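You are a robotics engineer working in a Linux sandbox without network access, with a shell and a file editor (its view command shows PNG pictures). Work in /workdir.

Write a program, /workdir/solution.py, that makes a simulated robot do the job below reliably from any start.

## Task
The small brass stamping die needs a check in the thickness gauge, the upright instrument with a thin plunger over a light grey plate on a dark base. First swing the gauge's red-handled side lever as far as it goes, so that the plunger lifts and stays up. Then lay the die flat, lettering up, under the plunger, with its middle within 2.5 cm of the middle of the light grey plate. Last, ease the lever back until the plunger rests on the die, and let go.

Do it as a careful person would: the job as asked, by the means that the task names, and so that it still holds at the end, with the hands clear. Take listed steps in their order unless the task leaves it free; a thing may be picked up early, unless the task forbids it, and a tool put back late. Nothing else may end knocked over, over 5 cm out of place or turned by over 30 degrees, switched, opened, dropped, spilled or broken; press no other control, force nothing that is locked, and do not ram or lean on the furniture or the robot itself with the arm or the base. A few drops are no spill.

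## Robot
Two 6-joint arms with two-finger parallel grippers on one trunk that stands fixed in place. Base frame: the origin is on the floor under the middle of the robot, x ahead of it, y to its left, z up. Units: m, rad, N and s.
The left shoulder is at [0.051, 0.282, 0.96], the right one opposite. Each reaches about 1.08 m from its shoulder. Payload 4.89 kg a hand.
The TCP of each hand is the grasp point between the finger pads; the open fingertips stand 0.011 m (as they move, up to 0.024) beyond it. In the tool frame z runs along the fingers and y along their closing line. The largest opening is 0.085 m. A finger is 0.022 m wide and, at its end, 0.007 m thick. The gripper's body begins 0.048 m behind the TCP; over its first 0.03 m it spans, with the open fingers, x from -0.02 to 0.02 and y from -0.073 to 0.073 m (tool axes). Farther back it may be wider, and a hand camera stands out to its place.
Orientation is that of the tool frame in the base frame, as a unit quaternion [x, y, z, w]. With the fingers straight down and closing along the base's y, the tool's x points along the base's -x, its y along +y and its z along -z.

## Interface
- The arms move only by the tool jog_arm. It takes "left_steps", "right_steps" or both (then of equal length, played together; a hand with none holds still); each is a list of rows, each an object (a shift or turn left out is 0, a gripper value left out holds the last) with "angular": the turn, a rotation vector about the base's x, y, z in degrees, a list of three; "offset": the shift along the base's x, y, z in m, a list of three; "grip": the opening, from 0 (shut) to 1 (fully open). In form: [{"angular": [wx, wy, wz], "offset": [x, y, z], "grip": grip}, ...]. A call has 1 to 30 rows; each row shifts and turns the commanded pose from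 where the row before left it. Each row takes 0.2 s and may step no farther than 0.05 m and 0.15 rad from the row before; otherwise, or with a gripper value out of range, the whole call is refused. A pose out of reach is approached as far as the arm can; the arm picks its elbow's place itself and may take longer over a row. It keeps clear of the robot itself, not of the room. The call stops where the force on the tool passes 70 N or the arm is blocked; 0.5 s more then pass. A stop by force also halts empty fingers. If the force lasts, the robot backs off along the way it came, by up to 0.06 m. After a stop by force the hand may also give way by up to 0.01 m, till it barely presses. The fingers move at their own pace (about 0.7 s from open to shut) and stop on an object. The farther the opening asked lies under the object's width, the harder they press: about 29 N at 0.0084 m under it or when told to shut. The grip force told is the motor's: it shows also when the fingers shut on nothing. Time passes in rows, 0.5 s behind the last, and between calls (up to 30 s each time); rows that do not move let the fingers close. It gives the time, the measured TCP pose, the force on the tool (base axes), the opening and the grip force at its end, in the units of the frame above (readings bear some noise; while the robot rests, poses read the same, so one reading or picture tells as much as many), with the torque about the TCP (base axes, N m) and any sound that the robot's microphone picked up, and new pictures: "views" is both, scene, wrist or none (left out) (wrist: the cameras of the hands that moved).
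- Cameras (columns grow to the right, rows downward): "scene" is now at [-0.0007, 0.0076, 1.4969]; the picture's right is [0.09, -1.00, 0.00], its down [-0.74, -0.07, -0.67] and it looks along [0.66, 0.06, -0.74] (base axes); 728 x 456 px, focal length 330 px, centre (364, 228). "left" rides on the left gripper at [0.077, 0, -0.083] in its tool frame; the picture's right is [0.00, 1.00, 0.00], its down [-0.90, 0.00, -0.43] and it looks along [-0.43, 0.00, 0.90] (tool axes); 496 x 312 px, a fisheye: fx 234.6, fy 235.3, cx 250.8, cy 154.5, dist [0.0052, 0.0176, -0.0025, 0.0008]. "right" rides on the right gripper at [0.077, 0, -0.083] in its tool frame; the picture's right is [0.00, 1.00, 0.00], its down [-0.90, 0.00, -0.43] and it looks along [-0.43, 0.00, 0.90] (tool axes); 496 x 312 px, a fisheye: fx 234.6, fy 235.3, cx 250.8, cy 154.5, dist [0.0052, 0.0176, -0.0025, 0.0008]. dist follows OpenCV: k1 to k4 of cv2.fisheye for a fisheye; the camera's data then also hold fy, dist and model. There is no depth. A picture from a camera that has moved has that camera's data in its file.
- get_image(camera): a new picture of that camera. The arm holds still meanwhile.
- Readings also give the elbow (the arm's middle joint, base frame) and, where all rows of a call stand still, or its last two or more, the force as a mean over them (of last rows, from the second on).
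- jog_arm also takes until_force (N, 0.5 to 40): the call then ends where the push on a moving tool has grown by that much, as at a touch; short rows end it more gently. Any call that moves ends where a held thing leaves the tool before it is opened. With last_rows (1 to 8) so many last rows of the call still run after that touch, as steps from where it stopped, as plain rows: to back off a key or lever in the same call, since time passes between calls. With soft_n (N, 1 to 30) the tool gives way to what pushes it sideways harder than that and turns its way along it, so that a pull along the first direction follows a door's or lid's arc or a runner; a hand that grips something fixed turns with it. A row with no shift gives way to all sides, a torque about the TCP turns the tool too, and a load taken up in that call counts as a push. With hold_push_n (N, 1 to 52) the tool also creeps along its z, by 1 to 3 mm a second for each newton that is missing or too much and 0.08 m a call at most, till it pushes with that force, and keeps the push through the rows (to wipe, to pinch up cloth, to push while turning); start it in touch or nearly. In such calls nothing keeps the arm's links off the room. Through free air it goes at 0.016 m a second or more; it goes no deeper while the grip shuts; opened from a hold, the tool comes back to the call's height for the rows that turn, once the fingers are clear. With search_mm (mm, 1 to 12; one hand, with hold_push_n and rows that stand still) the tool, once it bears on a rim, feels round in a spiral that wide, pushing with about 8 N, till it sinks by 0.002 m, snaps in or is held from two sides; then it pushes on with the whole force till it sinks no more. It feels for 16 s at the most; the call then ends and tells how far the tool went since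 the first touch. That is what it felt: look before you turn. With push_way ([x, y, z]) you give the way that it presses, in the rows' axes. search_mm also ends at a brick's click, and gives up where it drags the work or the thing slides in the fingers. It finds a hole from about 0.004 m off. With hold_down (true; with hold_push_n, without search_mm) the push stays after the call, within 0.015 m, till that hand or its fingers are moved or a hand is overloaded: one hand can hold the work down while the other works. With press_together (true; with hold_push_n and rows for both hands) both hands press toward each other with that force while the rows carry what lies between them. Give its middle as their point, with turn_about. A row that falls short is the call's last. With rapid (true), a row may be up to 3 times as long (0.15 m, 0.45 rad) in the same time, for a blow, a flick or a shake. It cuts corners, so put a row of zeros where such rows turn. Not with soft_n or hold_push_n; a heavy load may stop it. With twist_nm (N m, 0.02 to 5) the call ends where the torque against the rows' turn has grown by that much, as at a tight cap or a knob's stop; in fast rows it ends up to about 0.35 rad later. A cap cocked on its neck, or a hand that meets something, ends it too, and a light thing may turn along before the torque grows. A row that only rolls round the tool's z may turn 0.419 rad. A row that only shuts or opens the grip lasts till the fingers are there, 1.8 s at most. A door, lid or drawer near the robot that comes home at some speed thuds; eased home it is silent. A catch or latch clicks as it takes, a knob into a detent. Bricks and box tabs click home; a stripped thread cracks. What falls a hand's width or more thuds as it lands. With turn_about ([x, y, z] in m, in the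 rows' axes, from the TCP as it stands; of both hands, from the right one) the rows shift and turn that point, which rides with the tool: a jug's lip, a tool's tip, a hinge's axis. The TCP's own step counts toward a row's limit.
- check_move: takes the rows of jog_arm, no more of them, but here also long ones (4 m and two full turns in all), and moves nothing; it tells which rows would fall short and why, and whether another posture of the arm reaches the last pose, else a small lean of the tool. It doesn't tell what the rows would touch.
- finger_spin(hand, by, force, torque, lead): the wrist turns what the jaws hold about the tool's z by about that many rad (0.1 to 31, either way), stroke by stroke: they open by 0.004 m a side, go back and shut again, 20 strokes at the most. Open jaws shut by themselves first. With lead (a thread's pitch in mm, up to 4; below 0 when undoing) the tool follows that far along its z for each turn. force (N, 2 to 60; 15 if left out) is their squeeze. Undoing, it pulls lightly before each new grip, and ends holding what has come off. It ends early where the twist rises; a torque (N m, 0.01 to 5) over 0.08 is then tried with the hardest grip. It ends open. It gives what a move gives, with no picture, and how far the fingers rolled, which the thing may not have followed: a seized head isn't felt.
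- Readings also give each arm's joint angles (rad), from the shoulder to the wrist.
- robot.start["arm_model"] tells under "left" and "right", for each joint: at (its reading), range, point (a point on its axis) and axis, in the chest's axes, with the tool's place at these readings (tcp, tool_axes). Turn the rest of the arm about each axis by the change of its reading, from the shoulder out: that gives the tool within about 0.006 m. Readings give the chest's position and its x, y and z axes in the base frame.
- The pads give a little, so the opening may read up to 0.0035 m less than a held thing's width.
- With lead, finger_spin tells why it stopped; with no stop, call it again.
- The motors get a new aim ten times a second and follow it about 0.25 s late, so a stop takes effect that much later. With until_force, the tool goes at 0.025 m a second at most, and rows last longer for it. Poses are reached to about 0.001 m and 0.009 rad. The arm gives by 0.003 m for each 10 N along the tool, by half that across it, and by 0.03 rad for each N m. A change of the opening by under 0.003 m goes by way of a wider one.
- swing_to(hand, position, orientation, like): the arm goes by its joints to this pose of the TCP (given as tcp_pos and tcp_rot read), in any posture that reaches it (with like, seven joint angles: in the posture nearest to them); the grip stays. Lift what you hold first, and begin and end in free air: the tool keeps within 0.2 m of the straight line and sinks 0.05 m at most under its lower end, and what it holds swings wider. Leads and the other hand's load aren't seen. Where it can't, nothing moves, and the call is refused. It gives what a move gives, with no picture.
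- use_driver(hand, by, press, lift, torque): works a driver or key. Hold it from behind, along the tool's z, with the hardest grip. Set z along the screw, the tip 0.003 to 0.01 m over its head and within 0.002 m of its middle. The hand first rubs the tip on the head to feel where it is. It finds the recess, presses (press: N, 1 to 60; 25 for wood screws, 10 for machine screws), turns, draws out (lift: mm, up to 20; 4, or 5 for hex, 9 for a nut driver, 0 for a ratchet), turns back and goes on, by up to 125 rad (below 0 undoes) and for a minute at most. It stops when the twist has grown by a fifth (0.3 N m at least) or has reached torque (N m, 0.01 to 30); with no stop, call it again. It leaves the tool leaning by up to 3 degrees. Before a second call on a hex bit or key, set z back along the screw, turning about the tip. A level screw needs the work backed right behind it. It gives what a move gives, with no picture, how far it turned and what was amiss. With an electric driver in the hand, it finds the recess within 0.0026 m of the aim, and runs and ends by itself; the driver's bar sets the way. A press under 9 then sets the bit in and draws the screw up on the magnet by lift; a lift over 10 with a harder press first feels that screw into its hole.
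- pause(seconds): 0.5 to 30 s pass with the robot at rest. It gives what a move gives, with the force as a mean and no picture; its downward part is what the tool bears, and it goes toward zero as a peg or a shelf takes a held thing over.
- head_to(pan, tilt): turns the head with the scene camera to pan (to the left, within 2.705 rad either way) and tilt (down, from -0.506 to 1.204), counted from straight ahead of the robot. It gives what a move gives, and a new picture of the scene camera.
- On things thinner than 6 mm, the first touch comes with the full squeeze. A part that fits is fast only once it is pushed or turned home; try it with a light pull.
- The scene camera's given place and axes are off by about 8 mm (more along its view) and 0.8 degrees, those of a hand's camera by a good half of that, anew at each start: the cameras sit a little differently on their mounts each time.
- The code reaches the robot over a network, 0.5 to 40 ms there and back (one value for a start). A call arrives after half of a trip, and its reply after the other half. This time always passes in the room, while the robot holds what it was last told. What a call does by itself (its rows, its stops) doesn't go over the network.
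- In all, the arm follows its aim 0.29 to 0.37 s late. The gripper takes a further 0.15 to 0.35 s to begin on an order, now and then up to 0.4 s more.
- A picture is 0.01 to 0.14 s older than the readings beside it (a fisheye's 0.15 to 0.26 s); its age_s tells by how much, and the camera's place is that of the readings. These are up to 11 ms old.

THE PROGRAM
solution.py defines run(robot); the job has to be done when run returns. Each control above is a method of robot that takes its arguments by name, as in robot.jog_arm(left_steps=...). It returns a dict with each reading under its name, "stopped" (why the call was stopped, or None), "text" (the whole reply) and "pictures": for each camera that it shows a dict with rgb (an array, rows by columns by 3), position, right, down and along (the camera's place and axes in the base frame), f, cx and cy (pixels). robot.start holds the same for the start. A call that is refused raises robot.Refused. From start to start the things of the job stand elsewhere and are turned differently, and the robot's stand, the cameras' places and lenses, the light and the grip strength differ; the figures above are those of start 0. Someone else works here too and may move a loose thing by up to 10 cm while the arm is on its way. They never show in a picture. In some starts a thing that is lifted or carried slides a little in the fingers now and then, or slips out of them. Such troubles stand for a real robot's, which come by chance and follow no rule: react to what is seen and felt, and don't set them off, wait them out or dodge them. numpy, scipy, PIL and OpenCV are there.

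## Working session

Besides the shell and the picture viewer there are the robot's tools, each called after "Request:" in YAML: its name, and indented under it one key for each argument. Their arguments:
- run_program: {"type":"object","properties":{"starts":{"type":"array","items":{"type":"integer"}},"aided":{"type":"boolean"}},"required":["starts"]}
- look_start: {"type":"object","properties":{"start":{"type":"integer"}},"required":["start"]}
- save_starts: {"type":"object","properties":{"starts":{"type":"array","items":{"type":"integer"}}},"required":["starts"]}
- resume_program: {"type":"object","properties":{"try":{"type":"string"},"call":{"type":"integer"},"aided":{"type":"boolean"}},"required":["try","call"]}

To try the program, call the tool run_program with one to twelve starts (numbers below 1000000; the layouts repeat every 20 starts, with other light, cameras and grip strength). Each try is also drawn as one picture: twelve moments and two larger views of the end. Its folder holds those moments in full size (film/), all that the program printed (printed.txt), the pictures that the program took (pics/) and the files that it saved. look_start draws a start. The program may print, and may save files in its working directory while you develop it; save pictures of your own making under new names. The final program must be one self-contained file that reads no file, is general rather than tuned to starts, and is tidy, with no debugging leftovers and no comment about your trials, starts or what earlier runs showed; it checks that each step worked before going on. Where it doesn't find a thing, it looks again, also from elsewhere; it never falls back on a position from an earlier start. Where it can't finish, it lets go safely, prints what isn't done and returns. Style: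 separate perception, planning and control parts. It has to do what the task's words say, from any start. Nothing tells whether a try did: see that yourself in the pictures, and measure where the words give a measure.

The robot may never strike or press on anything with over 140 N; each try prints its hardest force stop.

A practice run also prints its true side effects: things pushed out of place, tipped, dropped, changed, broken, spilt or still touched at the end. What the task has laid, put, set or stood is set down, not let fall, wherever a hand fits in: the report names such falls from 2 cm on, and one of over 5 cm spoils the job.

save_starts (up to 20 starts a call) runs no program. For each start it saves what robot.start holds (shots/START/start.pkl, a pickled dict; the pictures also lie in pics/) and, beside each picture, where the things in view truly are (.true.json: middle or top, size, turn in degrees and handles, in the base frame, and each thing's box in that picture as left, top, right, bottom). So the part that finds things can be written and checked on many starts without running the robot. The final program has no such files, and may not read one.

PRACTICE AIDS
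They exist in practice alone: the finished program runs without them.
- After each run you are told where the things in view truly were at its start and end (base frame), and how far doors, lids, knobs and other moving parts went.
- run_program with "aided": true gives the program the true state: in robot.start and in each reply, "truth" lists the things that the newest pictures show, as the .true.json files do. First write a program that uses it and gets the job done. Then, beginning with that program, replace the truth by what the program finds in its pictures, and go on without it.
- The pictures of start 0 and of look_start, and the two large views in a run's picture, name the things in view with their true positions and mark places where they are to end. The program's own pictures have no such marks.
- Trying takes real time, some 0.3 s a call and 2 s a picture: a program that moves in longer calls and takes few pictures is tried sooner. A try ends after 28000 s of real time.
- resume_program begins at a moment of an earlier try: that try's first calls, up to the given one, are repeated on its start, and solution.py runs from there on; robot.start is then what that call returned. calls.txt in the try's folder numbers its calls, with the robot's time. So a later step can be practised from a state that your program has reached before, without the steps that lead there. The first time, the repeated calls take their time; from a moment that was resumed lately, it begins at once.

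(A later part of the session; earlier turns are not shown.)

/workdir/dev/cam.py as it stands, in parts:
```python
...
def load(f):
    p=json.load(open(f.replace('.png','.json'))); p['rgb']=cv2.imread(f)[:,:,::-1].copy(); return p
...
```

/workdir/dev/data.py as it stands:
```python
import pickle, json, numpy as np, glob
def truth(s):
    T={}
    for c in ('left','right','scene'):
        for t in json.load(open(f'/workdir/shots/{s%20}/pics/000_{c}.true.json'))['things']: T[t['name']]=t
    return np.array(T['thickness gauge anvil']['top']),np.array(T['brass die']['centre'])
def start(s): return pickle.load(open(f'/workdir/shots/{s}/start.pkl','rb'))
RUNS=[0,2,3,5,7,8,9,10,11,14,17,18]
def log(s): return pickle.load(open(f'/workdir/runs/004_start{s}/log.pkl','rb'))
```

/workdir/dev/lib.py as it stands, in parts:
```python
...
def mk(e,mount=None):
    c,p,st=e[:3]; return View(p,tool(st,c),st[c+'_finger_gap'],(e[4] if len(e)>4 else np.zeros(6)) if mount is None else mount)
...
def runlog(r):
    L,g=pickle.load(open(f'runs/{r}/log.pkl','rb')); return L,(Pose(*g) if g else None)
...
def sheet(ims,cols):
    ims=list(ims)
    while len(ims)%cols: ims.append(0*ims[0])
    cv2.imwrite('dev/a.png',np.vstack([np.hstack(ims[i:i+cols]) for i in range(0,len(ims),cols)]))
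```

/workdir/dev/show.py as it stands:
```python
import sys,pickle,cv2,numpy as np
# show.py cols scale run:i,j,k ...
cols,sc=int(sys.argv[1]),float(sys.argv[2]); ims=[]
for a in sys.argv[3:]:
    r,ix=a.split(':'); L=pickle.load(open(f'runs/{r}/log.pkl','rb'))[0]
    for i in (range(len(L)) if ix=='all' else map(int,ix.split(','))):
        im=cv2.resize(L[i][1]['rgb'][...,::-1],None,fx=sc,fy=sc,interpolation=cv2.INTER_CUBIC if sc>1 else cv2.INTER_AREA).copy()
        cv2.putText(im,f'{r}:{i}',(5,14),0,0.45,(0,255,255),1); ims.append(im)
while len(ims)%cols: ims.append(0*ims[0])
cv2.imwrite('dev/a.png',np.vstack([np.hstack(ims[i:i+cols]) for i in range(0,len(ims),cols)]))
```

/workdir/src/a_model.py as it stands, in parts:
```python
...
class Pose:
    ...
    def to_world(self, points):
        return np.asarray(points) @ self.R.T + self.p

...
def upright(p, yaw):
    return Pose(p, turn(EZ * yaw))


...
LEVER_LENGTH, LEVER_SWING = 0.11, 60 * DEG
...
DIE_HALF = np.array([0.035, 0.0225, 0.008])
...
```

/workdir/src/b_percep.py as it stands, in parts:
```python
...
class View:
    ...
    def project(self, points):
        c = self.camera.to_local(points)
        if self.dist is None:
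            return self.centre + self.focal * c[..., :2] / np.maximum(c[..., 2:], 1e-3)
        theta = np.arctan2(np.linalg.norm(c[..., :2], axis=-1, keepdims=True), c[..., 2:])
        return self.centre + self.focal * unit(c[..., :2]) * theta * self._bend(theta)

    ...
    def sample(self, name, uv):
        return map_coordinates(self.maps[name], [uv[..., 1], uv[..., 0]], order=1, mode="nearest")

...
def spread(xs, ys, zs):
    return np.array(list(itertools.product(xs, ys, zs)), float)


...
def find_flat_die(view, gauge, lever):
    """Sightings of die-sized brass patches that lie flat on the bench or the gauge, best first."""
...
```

Request:
run_program:
  starts: [0,1,3,4,5,6,7,8]
  aided: true

```text
start 0: the program ran to its end; ended at 129 s after 71 calls; force stops 0; side effects: none; picture: runs/007_start0/film.png
truly, at the start (base frame, m): thickness gauge lifting lever middle [0.8, 0.099, 1.0], turned to -0.0 degrees (shut 0.0, open 60.0); brass die middle [0.468, 0.313, 0.808], turned -90.0 degrees; thickness gauge anvil top [0.805, 0.18, 0.838], turned -90.0 degrees
truly, at the end (base frame, m): thickness gauge lifting lever middle [0.807, 0.099, 1.03], turned to 23.7 degrees (shut 0.0, open 60.0); brass die middle [0.807, 0.179, 0.846], turned -180.0 degrees; thickness gauge anvil top [0.805, 0.18, 0.838], turned -90.0 degrees; thickness gauge power switch middle [0.777, 0.18, 0.99], turned to 0.0 degrees (shut 0.0, open 90.0); thickness gauge foot middle [0.825, 0.18, 0.909], slid to 0.0158 (shut 0.0, open 0.04); board coupon middle [0.605, -0.104, 0.801], turned -92.0 degrees; board coupon middle [0.705, -0.104, 0.801], turned -90.0 degrees; board coupon middle [0.505, -0.104, 0.801], turned -93.0 degrees
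truly, parts that move: thickness gauge lifting lever turns from 0 (shut) to 60 (open) degrees: -0 at the start, -0 to 60 on the way, 23.7 at the end; thickness gauge power switch turns from 0 (shut) to 90 (open) degrees: 0 at the start, 0 to 0 on the way, 0 at the end; thickness gauge foot slides from 0 (shut) to 40 (open) mm: -0 at the start, -0 to 40 on the way, 15.8 at the end; counting scale power switch turns from 0 (shut) to 90 (open) degrees: 0 at the start, 0 to 0 on the way, 0 at the end; moisture meter power switch turns from 0 (shut) to 90 (open) degrees: 0 at the start, 0 to 0 on the way, 0 at the end

start 1: the program ran to its end; ended at 153 s after 90 calls; force stops 0; side effects: none; picture: runs/007_start1/film.png
truly, at the start (base frame, m): thickness gauge lifting lever middle [0.7, 0.099, 1.0], turned to -0.0 degrees (shut 0.0, open 60.0); brass die middle [0.475, 0.053, 0.808], turned -90.0 degrees; thickness gauge anvil top [0.705, 0.18, 0.838], turned -90.0 degrees
truly, at the end (base frame, m): thickness gauge lifting lever middle [0.707, 0.099, 1.03], turned to 23.7 degrees (shut 0.0, open 60.0); brass die middle [0.704, 0.181, 0.846], turned -1.0 degrees; thickness gauge anvil top [0.705, 0.18, 0.838], turned -90.0 degrees; thickness gauge power switch middle [0.677, 0.18, 0.99], turned to 0.0 degrees (shut 0.0, open 90.0); thickness gauge foot middle [0.725, 0.18, 0.909], slid to 0.0158 (shut 0.0, open 0.04); board coupon middle [0.549, -0.05, 0.801], turned -92.0 degrees; board coupon middle [0.449, -0.05, 0.801], turned -93.0 degrees; board coupon middle [0.649, -0.05, 0.801], turned -90.0 degrees; star bow middle [0.42, -0.436, 0.813], turned -123.0 degrees
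truly, parts that move: thickness gauge lifting lever turns from 0 (shut) to 60 (open) degrees: -0 at the start, -0 to 60 on the way, 23.7 at the end; thickness gauge power switch turns from 0 (shut) to 90 (open) degrees: 0 at the start, 0 to 0 on the way, 0 at the end; thickness gauge foot slides from 0 (shut) to 40 (open) mm: -0 at the start, -0 to 40 on the way, 15.8 at the end; counting scale power switch turns from 0 (shut) to 90 (open) degrees: 0 at the start, 0 to 0 on the way, 0 at the end
STOP stopped in row 18 (left hand): the held thing left the tool; the commanded pose is now the measured one
Trying again: the left hand was stopped: stopped in row 18 (left hand): the held thing left the tool; the commanded pose is now the measured one.
Trying again: the left hand was stopped: stopped in row 5 (left hand): the force on the tool changed by as much as was asked; the commanded pose now lies on the row's line, as far along as the tool got.

start 3: the program ran to its end; ended at 129 s after 75 calls; force stops 0; side effects: none; picture: runs/007_start3/film.png
truly, at the start (base frame, m): thickness gauge lifting lever middle [0.6, 0.099, 1.0], turned to -0.0 degrees (shut 0.0, open 60.0); brass die middle [0.421, 0.191, 0.808], turned -90.0 degrees; thickness gauge anvil top [0.605, 0.18, 0.838], turned -90.0 degrees; thickness gauge power switch middle [0.577, 0.18, 0.99], turned to 0.0 degrees (shut 0.0, open 90.0)
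truly, at the end (base frame, m): thickness gauge lifting lever middle [0.607, 0.099, 1.03], turned to 23.7 degrees (shut 0.0, open 60.0); brass die middle [0.615, 0.181, 0.846], turned -90.0 degrees; thickness gauge anvil top [0.605, 0.18, 0.838], turned -90.0 degrees; thickness gauge power switch middle [0.577, 0.18, 0.99], turned to 0.0 degrees (shut 0.0, open 90.0); thickness gauge foot middle [0.625, 0.18, 0.909], slid to 0.0158 (shut 0.0, open 0.04); counting scale tare button middle [0.517, -0.4, 0.86], slid to -0.0 (shut 0.0, open 0.005); star bow middle [0.32, -0.436, 0.813], turned -123.0 degrees; star bow middle [0.32, -0.508, 0.813], turned -14.0 degrees; star bow middle [0.39, -0.436, 0.813], turned -161.0 degrees; counting scale mode switch middle [0.54, -0.5, 0.863], turned to 0.0 degrees (shut 0.0, open 90.0); star bow middle [0.39, -0.508, 0.813], turned -161.0 degrees; star bow middle [0.32, -0.364, 0.813], turned -40.0 degrees; parts tray middle [0.355, -0.4, 0.815], turned -90.0 degrees; board coupon middle [0.405, -0.166, 0.801], turned -92.0 degrees; star bow middle [0.39, -0.364, 0.813], turned -55.0 degrees
truly, parts that move: thickness gauge lifting lever turns from 0 (shut) to 60 (open) degrees: -0 at the start, -0 to 60 on the way, 23.7 at the end; thickness gauge power switch turns from 0 (shut) to 90 (open) degrees: 0 at the start, 0 to 0 on the way, 0 at the end; counting scale tare button slides from 0 (shut) to 5 (open) mm: -0 at the start, -0 to -0 on the way, -0 at the end; counting scale mode switch turns from 0 (shut) to 90 (open) degrees: 0 at the start, 0 to 0 on the way, 0 at the end; thickness gauge foot slides from 0 (shut) to 40 (open) mm: -0 at the start, -0 to 40 on the way, 15.8 at the end; counting scale power switch turns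 from 0 (shut) to 90 (open) degrees: 0 at the start, 0 to 0 on the way, 0 at the end

start 4: the program ran to its end; ended at 130 s after 74 calls; force stops 0; side effects: none; picture: runs/007_start4/film.png
truly, at the start (base frame, m): thickness gauge lifting lever middle [0.85, 0.149, 1.0], turned to -0.0 degrees (shut 0.0, open 60.0); brass die middle [0.688, 0.286, 0.808], turned -90.0 degrees; thickness gauge anvil top [0.855, 0.23, 0.838], turned -90.0 degrees; thickness gauge power switch middle [0.827, 0.23, 0.99], turned to 0.0 degrees (shut 0.0, open 90.0)
truly, at the end (base frame, m): thickness gauge lifting lever middle [0.857, 0.149, 1.03], turned to 23.7 degrees (shut 0.0, open 60.0); brass die middle [0.862, 0.231, 0.846], turned -89.0 degrees; thickness gauge anvil top [0.855, 0.23, 0.838], turned -90.0 degrees; thickness gauge power switch middle [0.827, 0.23, 0.99], turned to 0.0 degrees (shut 0.0, open 90.0); thickness gauge foot middle [0.875, 0.23, 0.909], slid to 0.0158 (shut 0.0, open 0.04); board coupon middle [0.655, 0.028, 0.801], turned -92.0 degrees; board coupon middle [0.755, 0.028, 0.801], turned -90.0 degrees; board coupon middle [0.555, 0.028, 0.801], turned -93.0 degrees
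truly, parts that move: thickness gauge lifting lever turns from 0 (shut) to 60 (open) degrees: -0 at the start, -0 to 60 on the way, 23.7 at the end; thickness gauge power switch turns from 0 (shut) to 90 (open) degrees: 0 at the start, 0 to 0 on the way, 0 at the end; thickness gauge foot slides from 0 (shut) to 40 (open) mm: -0 at the start, -0 to 40 on the way, 15.8 at the end; counting scale power switch turns from 0 (shut) to 90 (open) degrees: 0 at the start, 0 to 0 on the way, 0 at the end

start 5: the program ran to its end; ended at 148 s after 86 calls; force stops 0; side effects: none; picture: runs/007_start5/film.png
truly, at the start (base frame, m): thickness gauge lifting lever middle [1.0, 0.098, 1.0], turned to -0.0 degrees (shut 0.0, open 60.0); brass die middle [0.685, 0.049, 0.808], turned -90.0 degrees; thickness gauge anvil top [1.005, 0.18, 0.838], turned -90.0 degrees
truly, at the end (base frame, m): thickness gauge lifting lever middle [1.007, 0.098, 1.03], turned to 23.7 degrees (shut 0.0, open 60.0); brass die middle [1.004, 0.179, 0.846], turned 0.0 degrees; thickness gauge anvil top [1.005, 0.18, 0.838], turned -90.0 degrees; thickness gauge power switch middle [0.977, 0.18, 0.99], turned to 0.0 degrees (shut 0.0, open 90.0); thickness gauge foot middle [1.025, 0.18, 0.909], slid to 0.0158 (shut 0.0, open 0.04); board coupon middle [0.774, -0.05, 0.801], turned -93.0 degrees; board coupon middle [0.874, -0.05, 0.801], turned -92.0 degrees; board coupon middle [0.974, -0.05, 0.801], turned -90.0 degrees
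truly, parts that move: thickness gauge lifting lever turns from 0 (shut) to 60 (open) degrees: -0 at the start, -0 to 60 on the way, 23.7 at the end; thickness gauge power switch turns from 0 (shut) to 90 (open) degrees: 0 at the start, 0 to 0 on the way, 0 at the end; thickness gauge foot slides from 0 (shut) to 40 (open) mm: -0 at the start, -0 to 40 on the way, 15.8 at the end; counting scale power switch turns from 0 (shut) to 90 (open) degrees: 0 at the start, 0 to 0 on the way, 0 at the end
Trying again: the die is no longer where it was seen.

start 6: the program ran to its end; ended at 132 s after 72 calls; force stops 0; side effects: none; picture: runs/007_start6/film.png
truly, at the start (base frame, m): thickness gauge lifting lever middle [0.7, 0.099, 1.0], turned to -0.0 degrees (shut 0.0, open 60.0); brass die middle [0.489, 0.237, 0.808], turned -90.0 degrees; thickness gauge anvil top [0.705, 0.18, 0.838], turned -90.0 degrees; thickness gauge power switch middle [0.677, 0.18, 0.99], turned to 0.0 degrees (shut 0.0, open 90.0); board coupon middle [0.405, -0.144, 0.801], turned -93.0 degrees
truly, at the end (base frame, m): thickness gauge lifting lever middle [0.707, 0.099, 1.03], turned to 23.7 degrees (shut 0.0, open 60.0); brass die middle [0.706, 0.179, 0.846], turned 180.0 degrees; thickness gauge anvil top [0.705, 0.18, 0.838], turned -90.0 degrees; thickness gauge power switch middle [0.677, 0.18, 0.99], turned to 0.0 degrees (shut 0.0, open 90.0); thickness gauge foot middle [0.725, 0.18, 0.909], slid to 0.0158 (shut 0.0, open 0.04); board coupon middle [0.505, -0.144, 0.801], turned -92.0 degrees; board coupon middle [0.605, -0.144, 0.801], turned -90.0 degrees; board coupon middle [0.405, -0.144, 0.801], turned -93.0 degrees; star bow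 middle [0.42, -0.436, 0.813], turned -123.0 degrees
truly, parts that move: thickness gauge lifting lever turns from 0 (shut) to 60 (open) degrees: -0 at the start, -0 to 60 on the way, 23.7 at the end; thickness gauge power switch turns from 0 (shut) to 90 (open) degrees: 0 at the start, 0 to 0 on the way, 0 at the end; thickness gauge foot slides from 0 (shut) to 40 (open) mm: -0 at the start, -0 to 40 on the way, 15.8 at the end; counting scale power switch turns from 0 (shut) to 90 (open) degrees: 0 at the start, 0 to 0 on the way, 0 at the end

start 7: the program ran to its end; ended at 130 s after 70 calls; force stops 0; side effects: none; picture: runs/007_start7/film.png
truly, at the start (base frame, m): thickness gauge lifting lever middle [0.8, 0.099, 1.0], turned to -0.0 degrees (shut 0.0, open 60.0); brass die middle [0.621, 0.361, 0.808], turned -90.0 degrees; thickness gauge anvil top [0.805, 0.18, 0.838], turned -90.0 degrees; thickness gauge power switch middle [0.777, 0.18, 0.99], turned to 0.0 degrees (shut 0.0, open 90.0)
truly, at the end (base frame, m): thickness gauge lifting lever middle [0.807, 0.099, 1.03], turned to 23.7 degrees (shut 0.0, open 60.0); brass die middle [0.806, 0.179, 0.846], turned -180.0 degrees; thickness gauge anvil top [0.805, 0.18, 0.838], turned -90.0 degrees; thickness gauge power switch middle [0.777, 0.18, 0.99], turned to 0.0 degrees (shut 0.0, open 90.0); thickness gauge foot middle [0.825, 0.18, 0.909], slid to 0.0158 (shut 0.0, open 0.04); board coupon middle [0.649, -0.05, 0.801], turned -93.0 degrees; board coupon middle [0.749, -0.05, 0.801], turned -92.0 degrees; board coupon middle [0.849, -0.05, 0.801], turned -90.0 degrees
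truly, parts that move: thickness gauge lifting lever turns from 0 (shut) to 60 (open) degrees: -0 at the start, -0 to 60 on the way, 23.7 at the end; thickness gauge power switch turns from 0 (shut) to 90 (open) degrees: 0 at the start, 0 to 0 on the way, 0 at the end; thickness gauge foot slides from 0 (shut) to 40 (open) mm: -0 at the start, -0 to 40 on the way, 15.8 at the end; counting scale power switch turns from 0 (shut) to 90 (open) degrees: 0 at the start, 0 to 0 on the way, 0 at the end; moisture meter power switch turns from 0 (shut) to 90 (open) degrees: 0 at the start, 0 to 0 on the way, 0 at the end

start 8: the program ran to its end; ended at 135 s after 75 calls; force stops 0; side effects: none; picture: runs/007_start8/film.png
truly, at the start (base frame, m): thickness gauge lifting lever middle [0.6, 0.099, 1.0], turned to -0.0 degrees (shut 0.0, open 60.0); brass die middle [0.296, 0.256, 0.808], turned -90.0 degrees; thickness gauge anvil top [0.605, 0.18, 0.838], turned -90.0 degrees; thickness gauge power switch middle [0.577, 0.18, 0.99], turned to 0.0 degrees (shut 0.0, open 90.0); thickness gauge foot middle [0.625, 0.18, 0.893], slid to -0.0 (shut 0.0, open 0.04)
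truly, at the end (base frame, m): thickness gauge lifting lever middle [0.607, 0.099, 1.03], turned to 23.7 degrees (shut 0.0, open 60.0); brass die middle [0.606, 0.181, 0.846], turned -180.0 degrees; thickness gauge anvil top [0.605, 0.18, 0.838], turned -90.0 degrees; thickness gauge power switch middle [0.577, 0.18, 0.99], turned to 0.0 degrees (shut 0.0, open 90.0); thickness gauge foot middle [0.625, 0.18, 0.909], slid to 0.0158 (shut 0.0, open 0.04); board coupon middle [0.405, -0.101, 0.801], turned -92.0 degrees; board coupon middle [0.505, -0.101, 0.801], turned -90.0 degrees; board coupon middle [0.305, -0.101, 0.801], turned -93.0 degrees; counting scale tare button middle [0.517, -0.4, 0.86], slid to -0.0 (shut 0.0, open 0.005); star bow middle [0.32, -0.436, 0.813], turned -123.0 degrees; star bow middle [0.32, -0.508, 0.813], turned -14.0 degrees; star bow middle [0.39, -0.436, 0.813], turned -161.0 degrees; counting scale mode switch middle [0.54, -0.5, 0.863], turned to 0.0 degrees (shut 0.0, open 90.0); star bow middle [0.39, -0.508, 0.813], turned -161.0 degrees; star bow middle [0.32, -0.364, 0.813], turned -40.0 degrees; parts tray middle [0.355, -0.4, 0.815], turned -90.0 degrees
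truly, parts that move: thickness gauge lifting lever turns from 0 (shut) to 60 (open) degrees: -0 at the start, -0 to 60 on the way, 23.7 at the end; thickness gauge power switch turns from 0 (shut) to 90 (open) degrees: 0 at the start, 0 to 0 on the way, 0 at the end; thickness gauge foot slides from 0 (shut) to 40 (open) mm: -0 at the start, -0 to 40 on the way, 15.8 at the end; counting scale tare button slides from 0 (shut) to 5 (open) mm: -0 at the start, -0 to -0 on the way, -0 at the end; counting scale mode switch turns from 0 (shut) to 90 (open) degrees: 0 at the start, 0 to 0 on the way, 0 at the end; counting scale power switch turns from 0 (shut) to 90 (open) degrees: 0 at the start, 0 to 0 on the way, 0 at the end
```

```bash
cd /workdir; cat > dev/jl.sh <<'EOF'
#!/bin/bash
# jl.sh run from to
awk "/^LOOK $2\$/{f=1} f&&!/n=2  /{print} /^LOOK $3\$/{f=0}" runs/$1/jog.txt | sed 's/stopped in row/@/; s/(left hand): //; s/mF=\[[^]]*\]//' | cut -c1-135
EOF
chmod +x dev/jl.sh; dev/jl.sh 007_start1 4 12; echo; dev/jl.sh 007_start5 4 7 | grep '#'; cat > dev/tr.py <<'EOF'
import sys,pickle,numpy as np
for r in sys.argv[1:]:
    L,g=pickle.load(open(f'runs/{r}/log.pkl','rb')); print(r,np.round(g[0],4))
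    last=None
    for i,e in enumerate(L):
        for t in e[3] or []:
            if t['name']=='brass die':
                c=(t['centre'],t['yaw'],t['tilt'])
                if c!=last: print(' ',i,*c,e[2]['left_tcp_pos'])
                last=c
EOF
python dev/tr.py 007_start1 007_start5; python dev/show.py 4 0.8 007_start1:4,5,6,7,8,9,10,11
```

```text
LOOK 4
# die [-0.2294 -0.1285 -0.0301] 89.6421
# pick -90.3602 0.085
 59.4 l n=3  p=[0.4418, 0.0543, 1.0112] gap=0.0851 F=[-0.2, 0.7, 0.1]   
 63.2 l n=16  p=[0.4731, 0.1124, 0.8737] gap=0.0851 F=[0.6, 0.4, -0.4]   
 64.4 l n=3  p=[0.4746, 0.1137, 0.8756] gap=0.0851 F=[0.0, 0.7, -1.0]   
LOOK 5
# hover 0.8391 [ 0.0005 -0.0005 -0.0001]
 69.2 l n=4 4.0 p=[0.4727, 0.0711, 0.824] gap=0.0851 F=[0.4, 0.7, 0.1]   
 70.4 l n=3  p=[0.4751, 0.0701, 0.8263] gap=0.0851 F=[0.4, -0.7, -0.2]   
 72.2 l n=3  p=[0.4751, 0.07, 0.8265] gap=0.0446 F=[-0.8, -0.8, 0.4]   
LOOK 6
 77.2 l n=19  p=[0.5841, 0.1683, 0.8763] gap=0.0000 F=[-1.1, -0.9, 0.0]  @ 18 the held thing left the tool; the commanded pose is now t
 79.4 l n=3  p=[0.5849, 0.1681, 0.8758] gap=0.0849 F=[0.1, -0.1, 0.6]   
 81.8 l n=9  p=[0.506, 0.1838, 0.9202] gap=0.0849 F=[1.0, 0.2, 0.5]   
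 83.0 l n=3  p=[0.506, 0.1838, 0.9202] gap=0.0849 F=[-1.4, -0.3, -0.3]   
 85.5 l n=9  p=[0.4422, 0.0552, 1.0077] gap=0.0849 F=[-0.1, 0.7, 1.0]   
LOOK 7
# die [-0.1438 -0.0631 -0.0301] 139.2578
# pick -40.7488 0.085
 88.6 l n=3  p=[0.4423, 0.0553, 1.0076] gap=0.0849 F=[0.0, -0.4, 0.4]   
 91.4 l n=11  p=[0.5164, 0.1558, 0.8755] gap=0.0849 F=[0.4, 0.1, -0.4]   
 92.6 l n=3  p=[0.5154, 0.1565, 0.8753] gap=0.0849 F=[-0.2, 0.5, 0.2]   
LOOK 8
# hover 0.7826 [ 0.0004  0.0001 -0.0002]
 97.5 l n=4 4.0 p=[0.5492, 0.1295, 0.8262] gap=0.0849 F=[-0.2, 0.2, 0.1]   
 98.7 l n=3  p=[0.548, 0.1295, 0.8253] gap=0.0849 F=[-1.1, 0.2, -0.3]   
100.7 l n=3  p=[0.5479, 0.1293, 0.8254] gap=0.0447 F=[0.8, -0.6, -0.1]   
LOOK 9
104.8 l n=12  p=[0.5958, 0.1801, 0.873] gap=0.0447 F=[0.7, 0.2, -3.8]   
105.9 l n=3  p=[0.5973, 0.1815, 0.8726] gap=0.0447 F=[0.6, 0.1, -3.7]   
LOOK 10
111.6 l n=5 5.0 p=[0.687, 0.1813, 0.8679] gap=0.0447 F=[0.7, 0.8, -0.5]  @ 5 the force on the tool changed by as much as was asked; the
113.3 l n=3  p=[0.687, 0.1813, 0.8679] gap=0.0846 F=[-0.2, 0.7, -0.4]   
115.7 l n=9  p=[0.6086, 0.183, 0.9129] gap=0.0846 F=[-0.6, 0.6, 1.1]   
116.9 l n=3  p=[0.6086, 0.183, 0.9128] gap=0.0846 F=[-0.3, -0.8, 0.1]   
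119.3 l n=7  p=[0.6033, 0.1817, 1.0174] gap=0.0846 F=[-0.3, -0.6, -0.1]   
LOOK 11
# die [-0.001   0.0012  0.0079] 179.3688
122.4 l n=3  p=[0.6033, 0.1817, 1.0173] gap=0.0528 F=[-0.4, 0.0, 0.4]   
126.1 l n=15  p=[0.6462, 0.0763, 1.1354] gap=0.0528 F=[0.0, -0.2, 0.5]   
130.4 l n=5 8.0 p=[0.7175, 0.078, 1.0951] gap=0.0528 F=[-0.1, 0.5, -0.8]   
131.6 l n=3  p=[0.7186, 0.0769, 1.0958] gap=0.0528 F=[-1.7, 0.0, 0.5]   
133.4 l n=3  p=[0.7186, 0.0769, 1.0957] gap=0.0257 F=[-0.2, 0.6, -0.1]   
137.6 l n=18 8.0 p=[0.6786, 0.078, 1.0551] gap=0.0257 F=[-1.4, -0.1, -0.4]   
141.9 l n=66 3.0 p=[0.6721, 0.0779, 1.0417] gap=0.0261 F=[0.6, -0.4, 1.5]  @ 19 the force on the tool changed by as much as was asked; 
143.1 l n=3  p=[0.6732, 0.0782, 1.0452] gap=0.0258 F=[0.9, -0.3, -0.6]   
144.9 l n=3  p=[0.6732, 0.0782, 1.0452] gap=0.0526 F=[-0.6, 0.3, -0.7]   
146.9 l n=7  p=[0.596, 0.0801, 1.0896] gap=0.0526 F=[0.7, -0.6, -0.2]   
LOOK 12

# die [-0.321 -0.131 -0.03 ] 89.9037
# pick -90.0922 0.085
# hover 0.0306 [-0.0089  0.0062  0.    ]
# die [-0.3475 -0.1927 -0.0301] -94.175
# pick -94.176 0.085
007_start1 [0.7042 0.1806 0.8386]
  0 [0.475, 0.053, 0.808] -90.0 0 [0.5017, 0.1506, 1.1235]
  7 [0.561, 0.118, 0.808] -40.0 0 [0.4423, 0.0553, 1.0075]
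  10 [0.614, 0.181, 0.853] 0.0 2 [0.5973, 0.1815, 0.8727]
  11 [0.704, 0.181, 0.846] -1.0 0 [0.6033, 0.1817, 1.0173]
007_start5 [1.0044 0.1804 0.8377]
  0 [0.685, 0.049, 0.808] -90.0 0 [0.8103, 0.148, 1.1165]
  5 [0.657, -0.013, 0.808] -94.0 0 [0.6837, 0.1079, 0.8744]
  9 [0.915, 0.18, 0.855] 0.0 0 [0.8982, 0.1805, 0.8718]
  10 [1.004, 0.179, 0.846] 0.0 0 [0.9875, 0.1796, 0.8623]
```

View /workdir/dev/a.png

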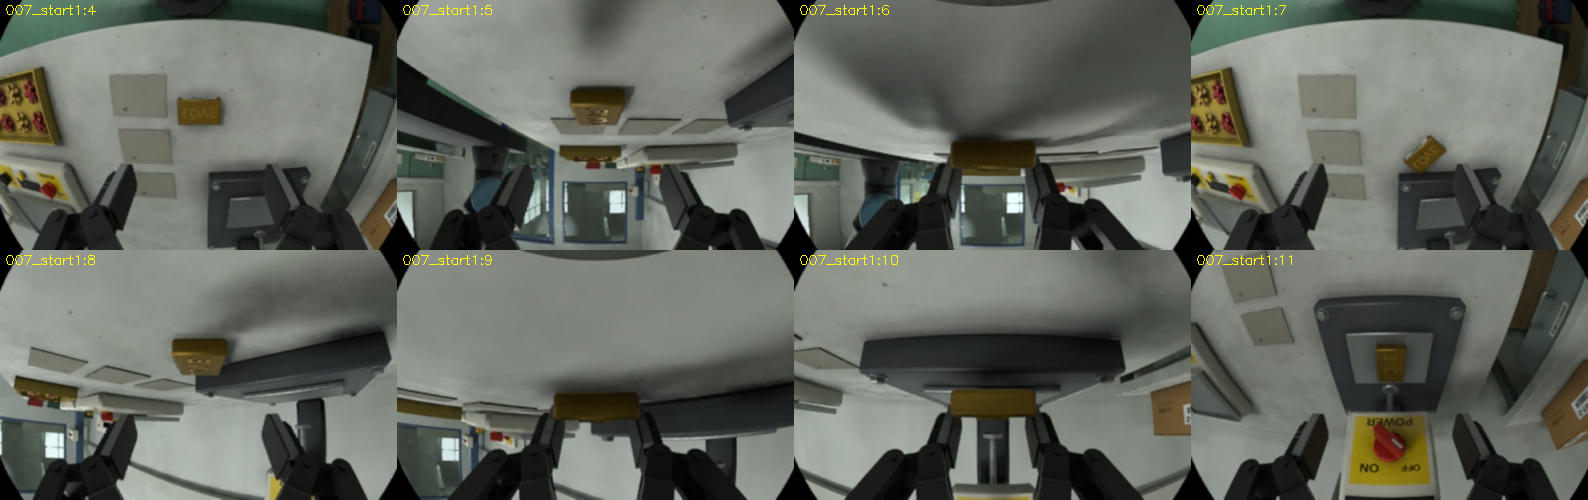

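```bash
cd /workdir; cat > dev/t8.py <<'EOF'
exec(open('dev/lib.py').read())
def stats(v,die):
    g=spread(np.linspace(-0.029,0.029,59),np.linspace(-0.018,0.018,37),[DIE_HALF[2]]).reshape(59,37,3)
    f=v.sample('light',v.project(die.to_world(g))).astype(np.float32)
    r=f/cv2.GaussianBlur(f,(0,0),sigmaX=0.01,sigmaY=5,borderType=cv2.BORDER_REFLECT)-1
    prof=r.std(0)
    return f,prof[10:27].mean(),np.r_[prof[1:4],prof[-4:-1]].mean()
ims=[];M=pickle.load(open('dev/mounts.pkl','rb'))
items=[(s,mk(log(s)[5],M[s]),upright(truth(s)[0],0)) for s in RUNS]
for s in (0,1,3,4,5,6,7,8):
    L,g=runlog(f'007_start{s}'); items+=[(s,mk(L[4]),g),(s,mk(L[-3]),g)]
for s,v,g in items:
    S=find_flat_die(v,g,LEVER_SWING); f,a,b=stats(v,S[0].pose)
    print(s,'%.2f %.3f %.3f'%(S[0].score,a,b),end=' | ')
    ims.append(cv2.resize(np.clip((f.T/f.mean()-1)*400+128,0,255).astype(np.uint8),None,fx=3,fy=3))
sheet(ims,7)
EOF
python dev/t8.py
```

```text
0 0.92 0.037 0.005 | 2 0.92 0.031 0.005 | 3 0.92 0.055 0.006 | 5 0.94 0.046 0.004 | 7 0.96 0.038 0.005 | 8 0.92 0.055 0.006 | 9 0.92 0.035 0.004 | 10 0.92 0.049 0.004 | 11 0.84 0.046 0.005 | 14 0.92 0.051 0.005 | 17 0.94 0.050 0.005 | 18 0.92 0.039 0.004 | 0 0.88 0.041 0.006 | 0 0.96 0.070 0.008 | 1 0.92 0.047 0.005 | 1 1.00 0.044 0.010 | 3 0.92 0.059 0.006 | 3 1.00 0.069 0.016 | 4 0.91 0.044 0.004 | 4 1.00 0.074 0.013 | 5 0.92 0.046 0.005 | 5 1.00 0.062 0.007 | 6 0.87 0.050 0.005 | 6 0.93 0.055 0.008 | 7 0.92 0.035 0.004 | 7 0.93 0.041 0.012 | 8 0.92 0.056 0.005 | 8 0.96 0.049 0.009 | 
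```

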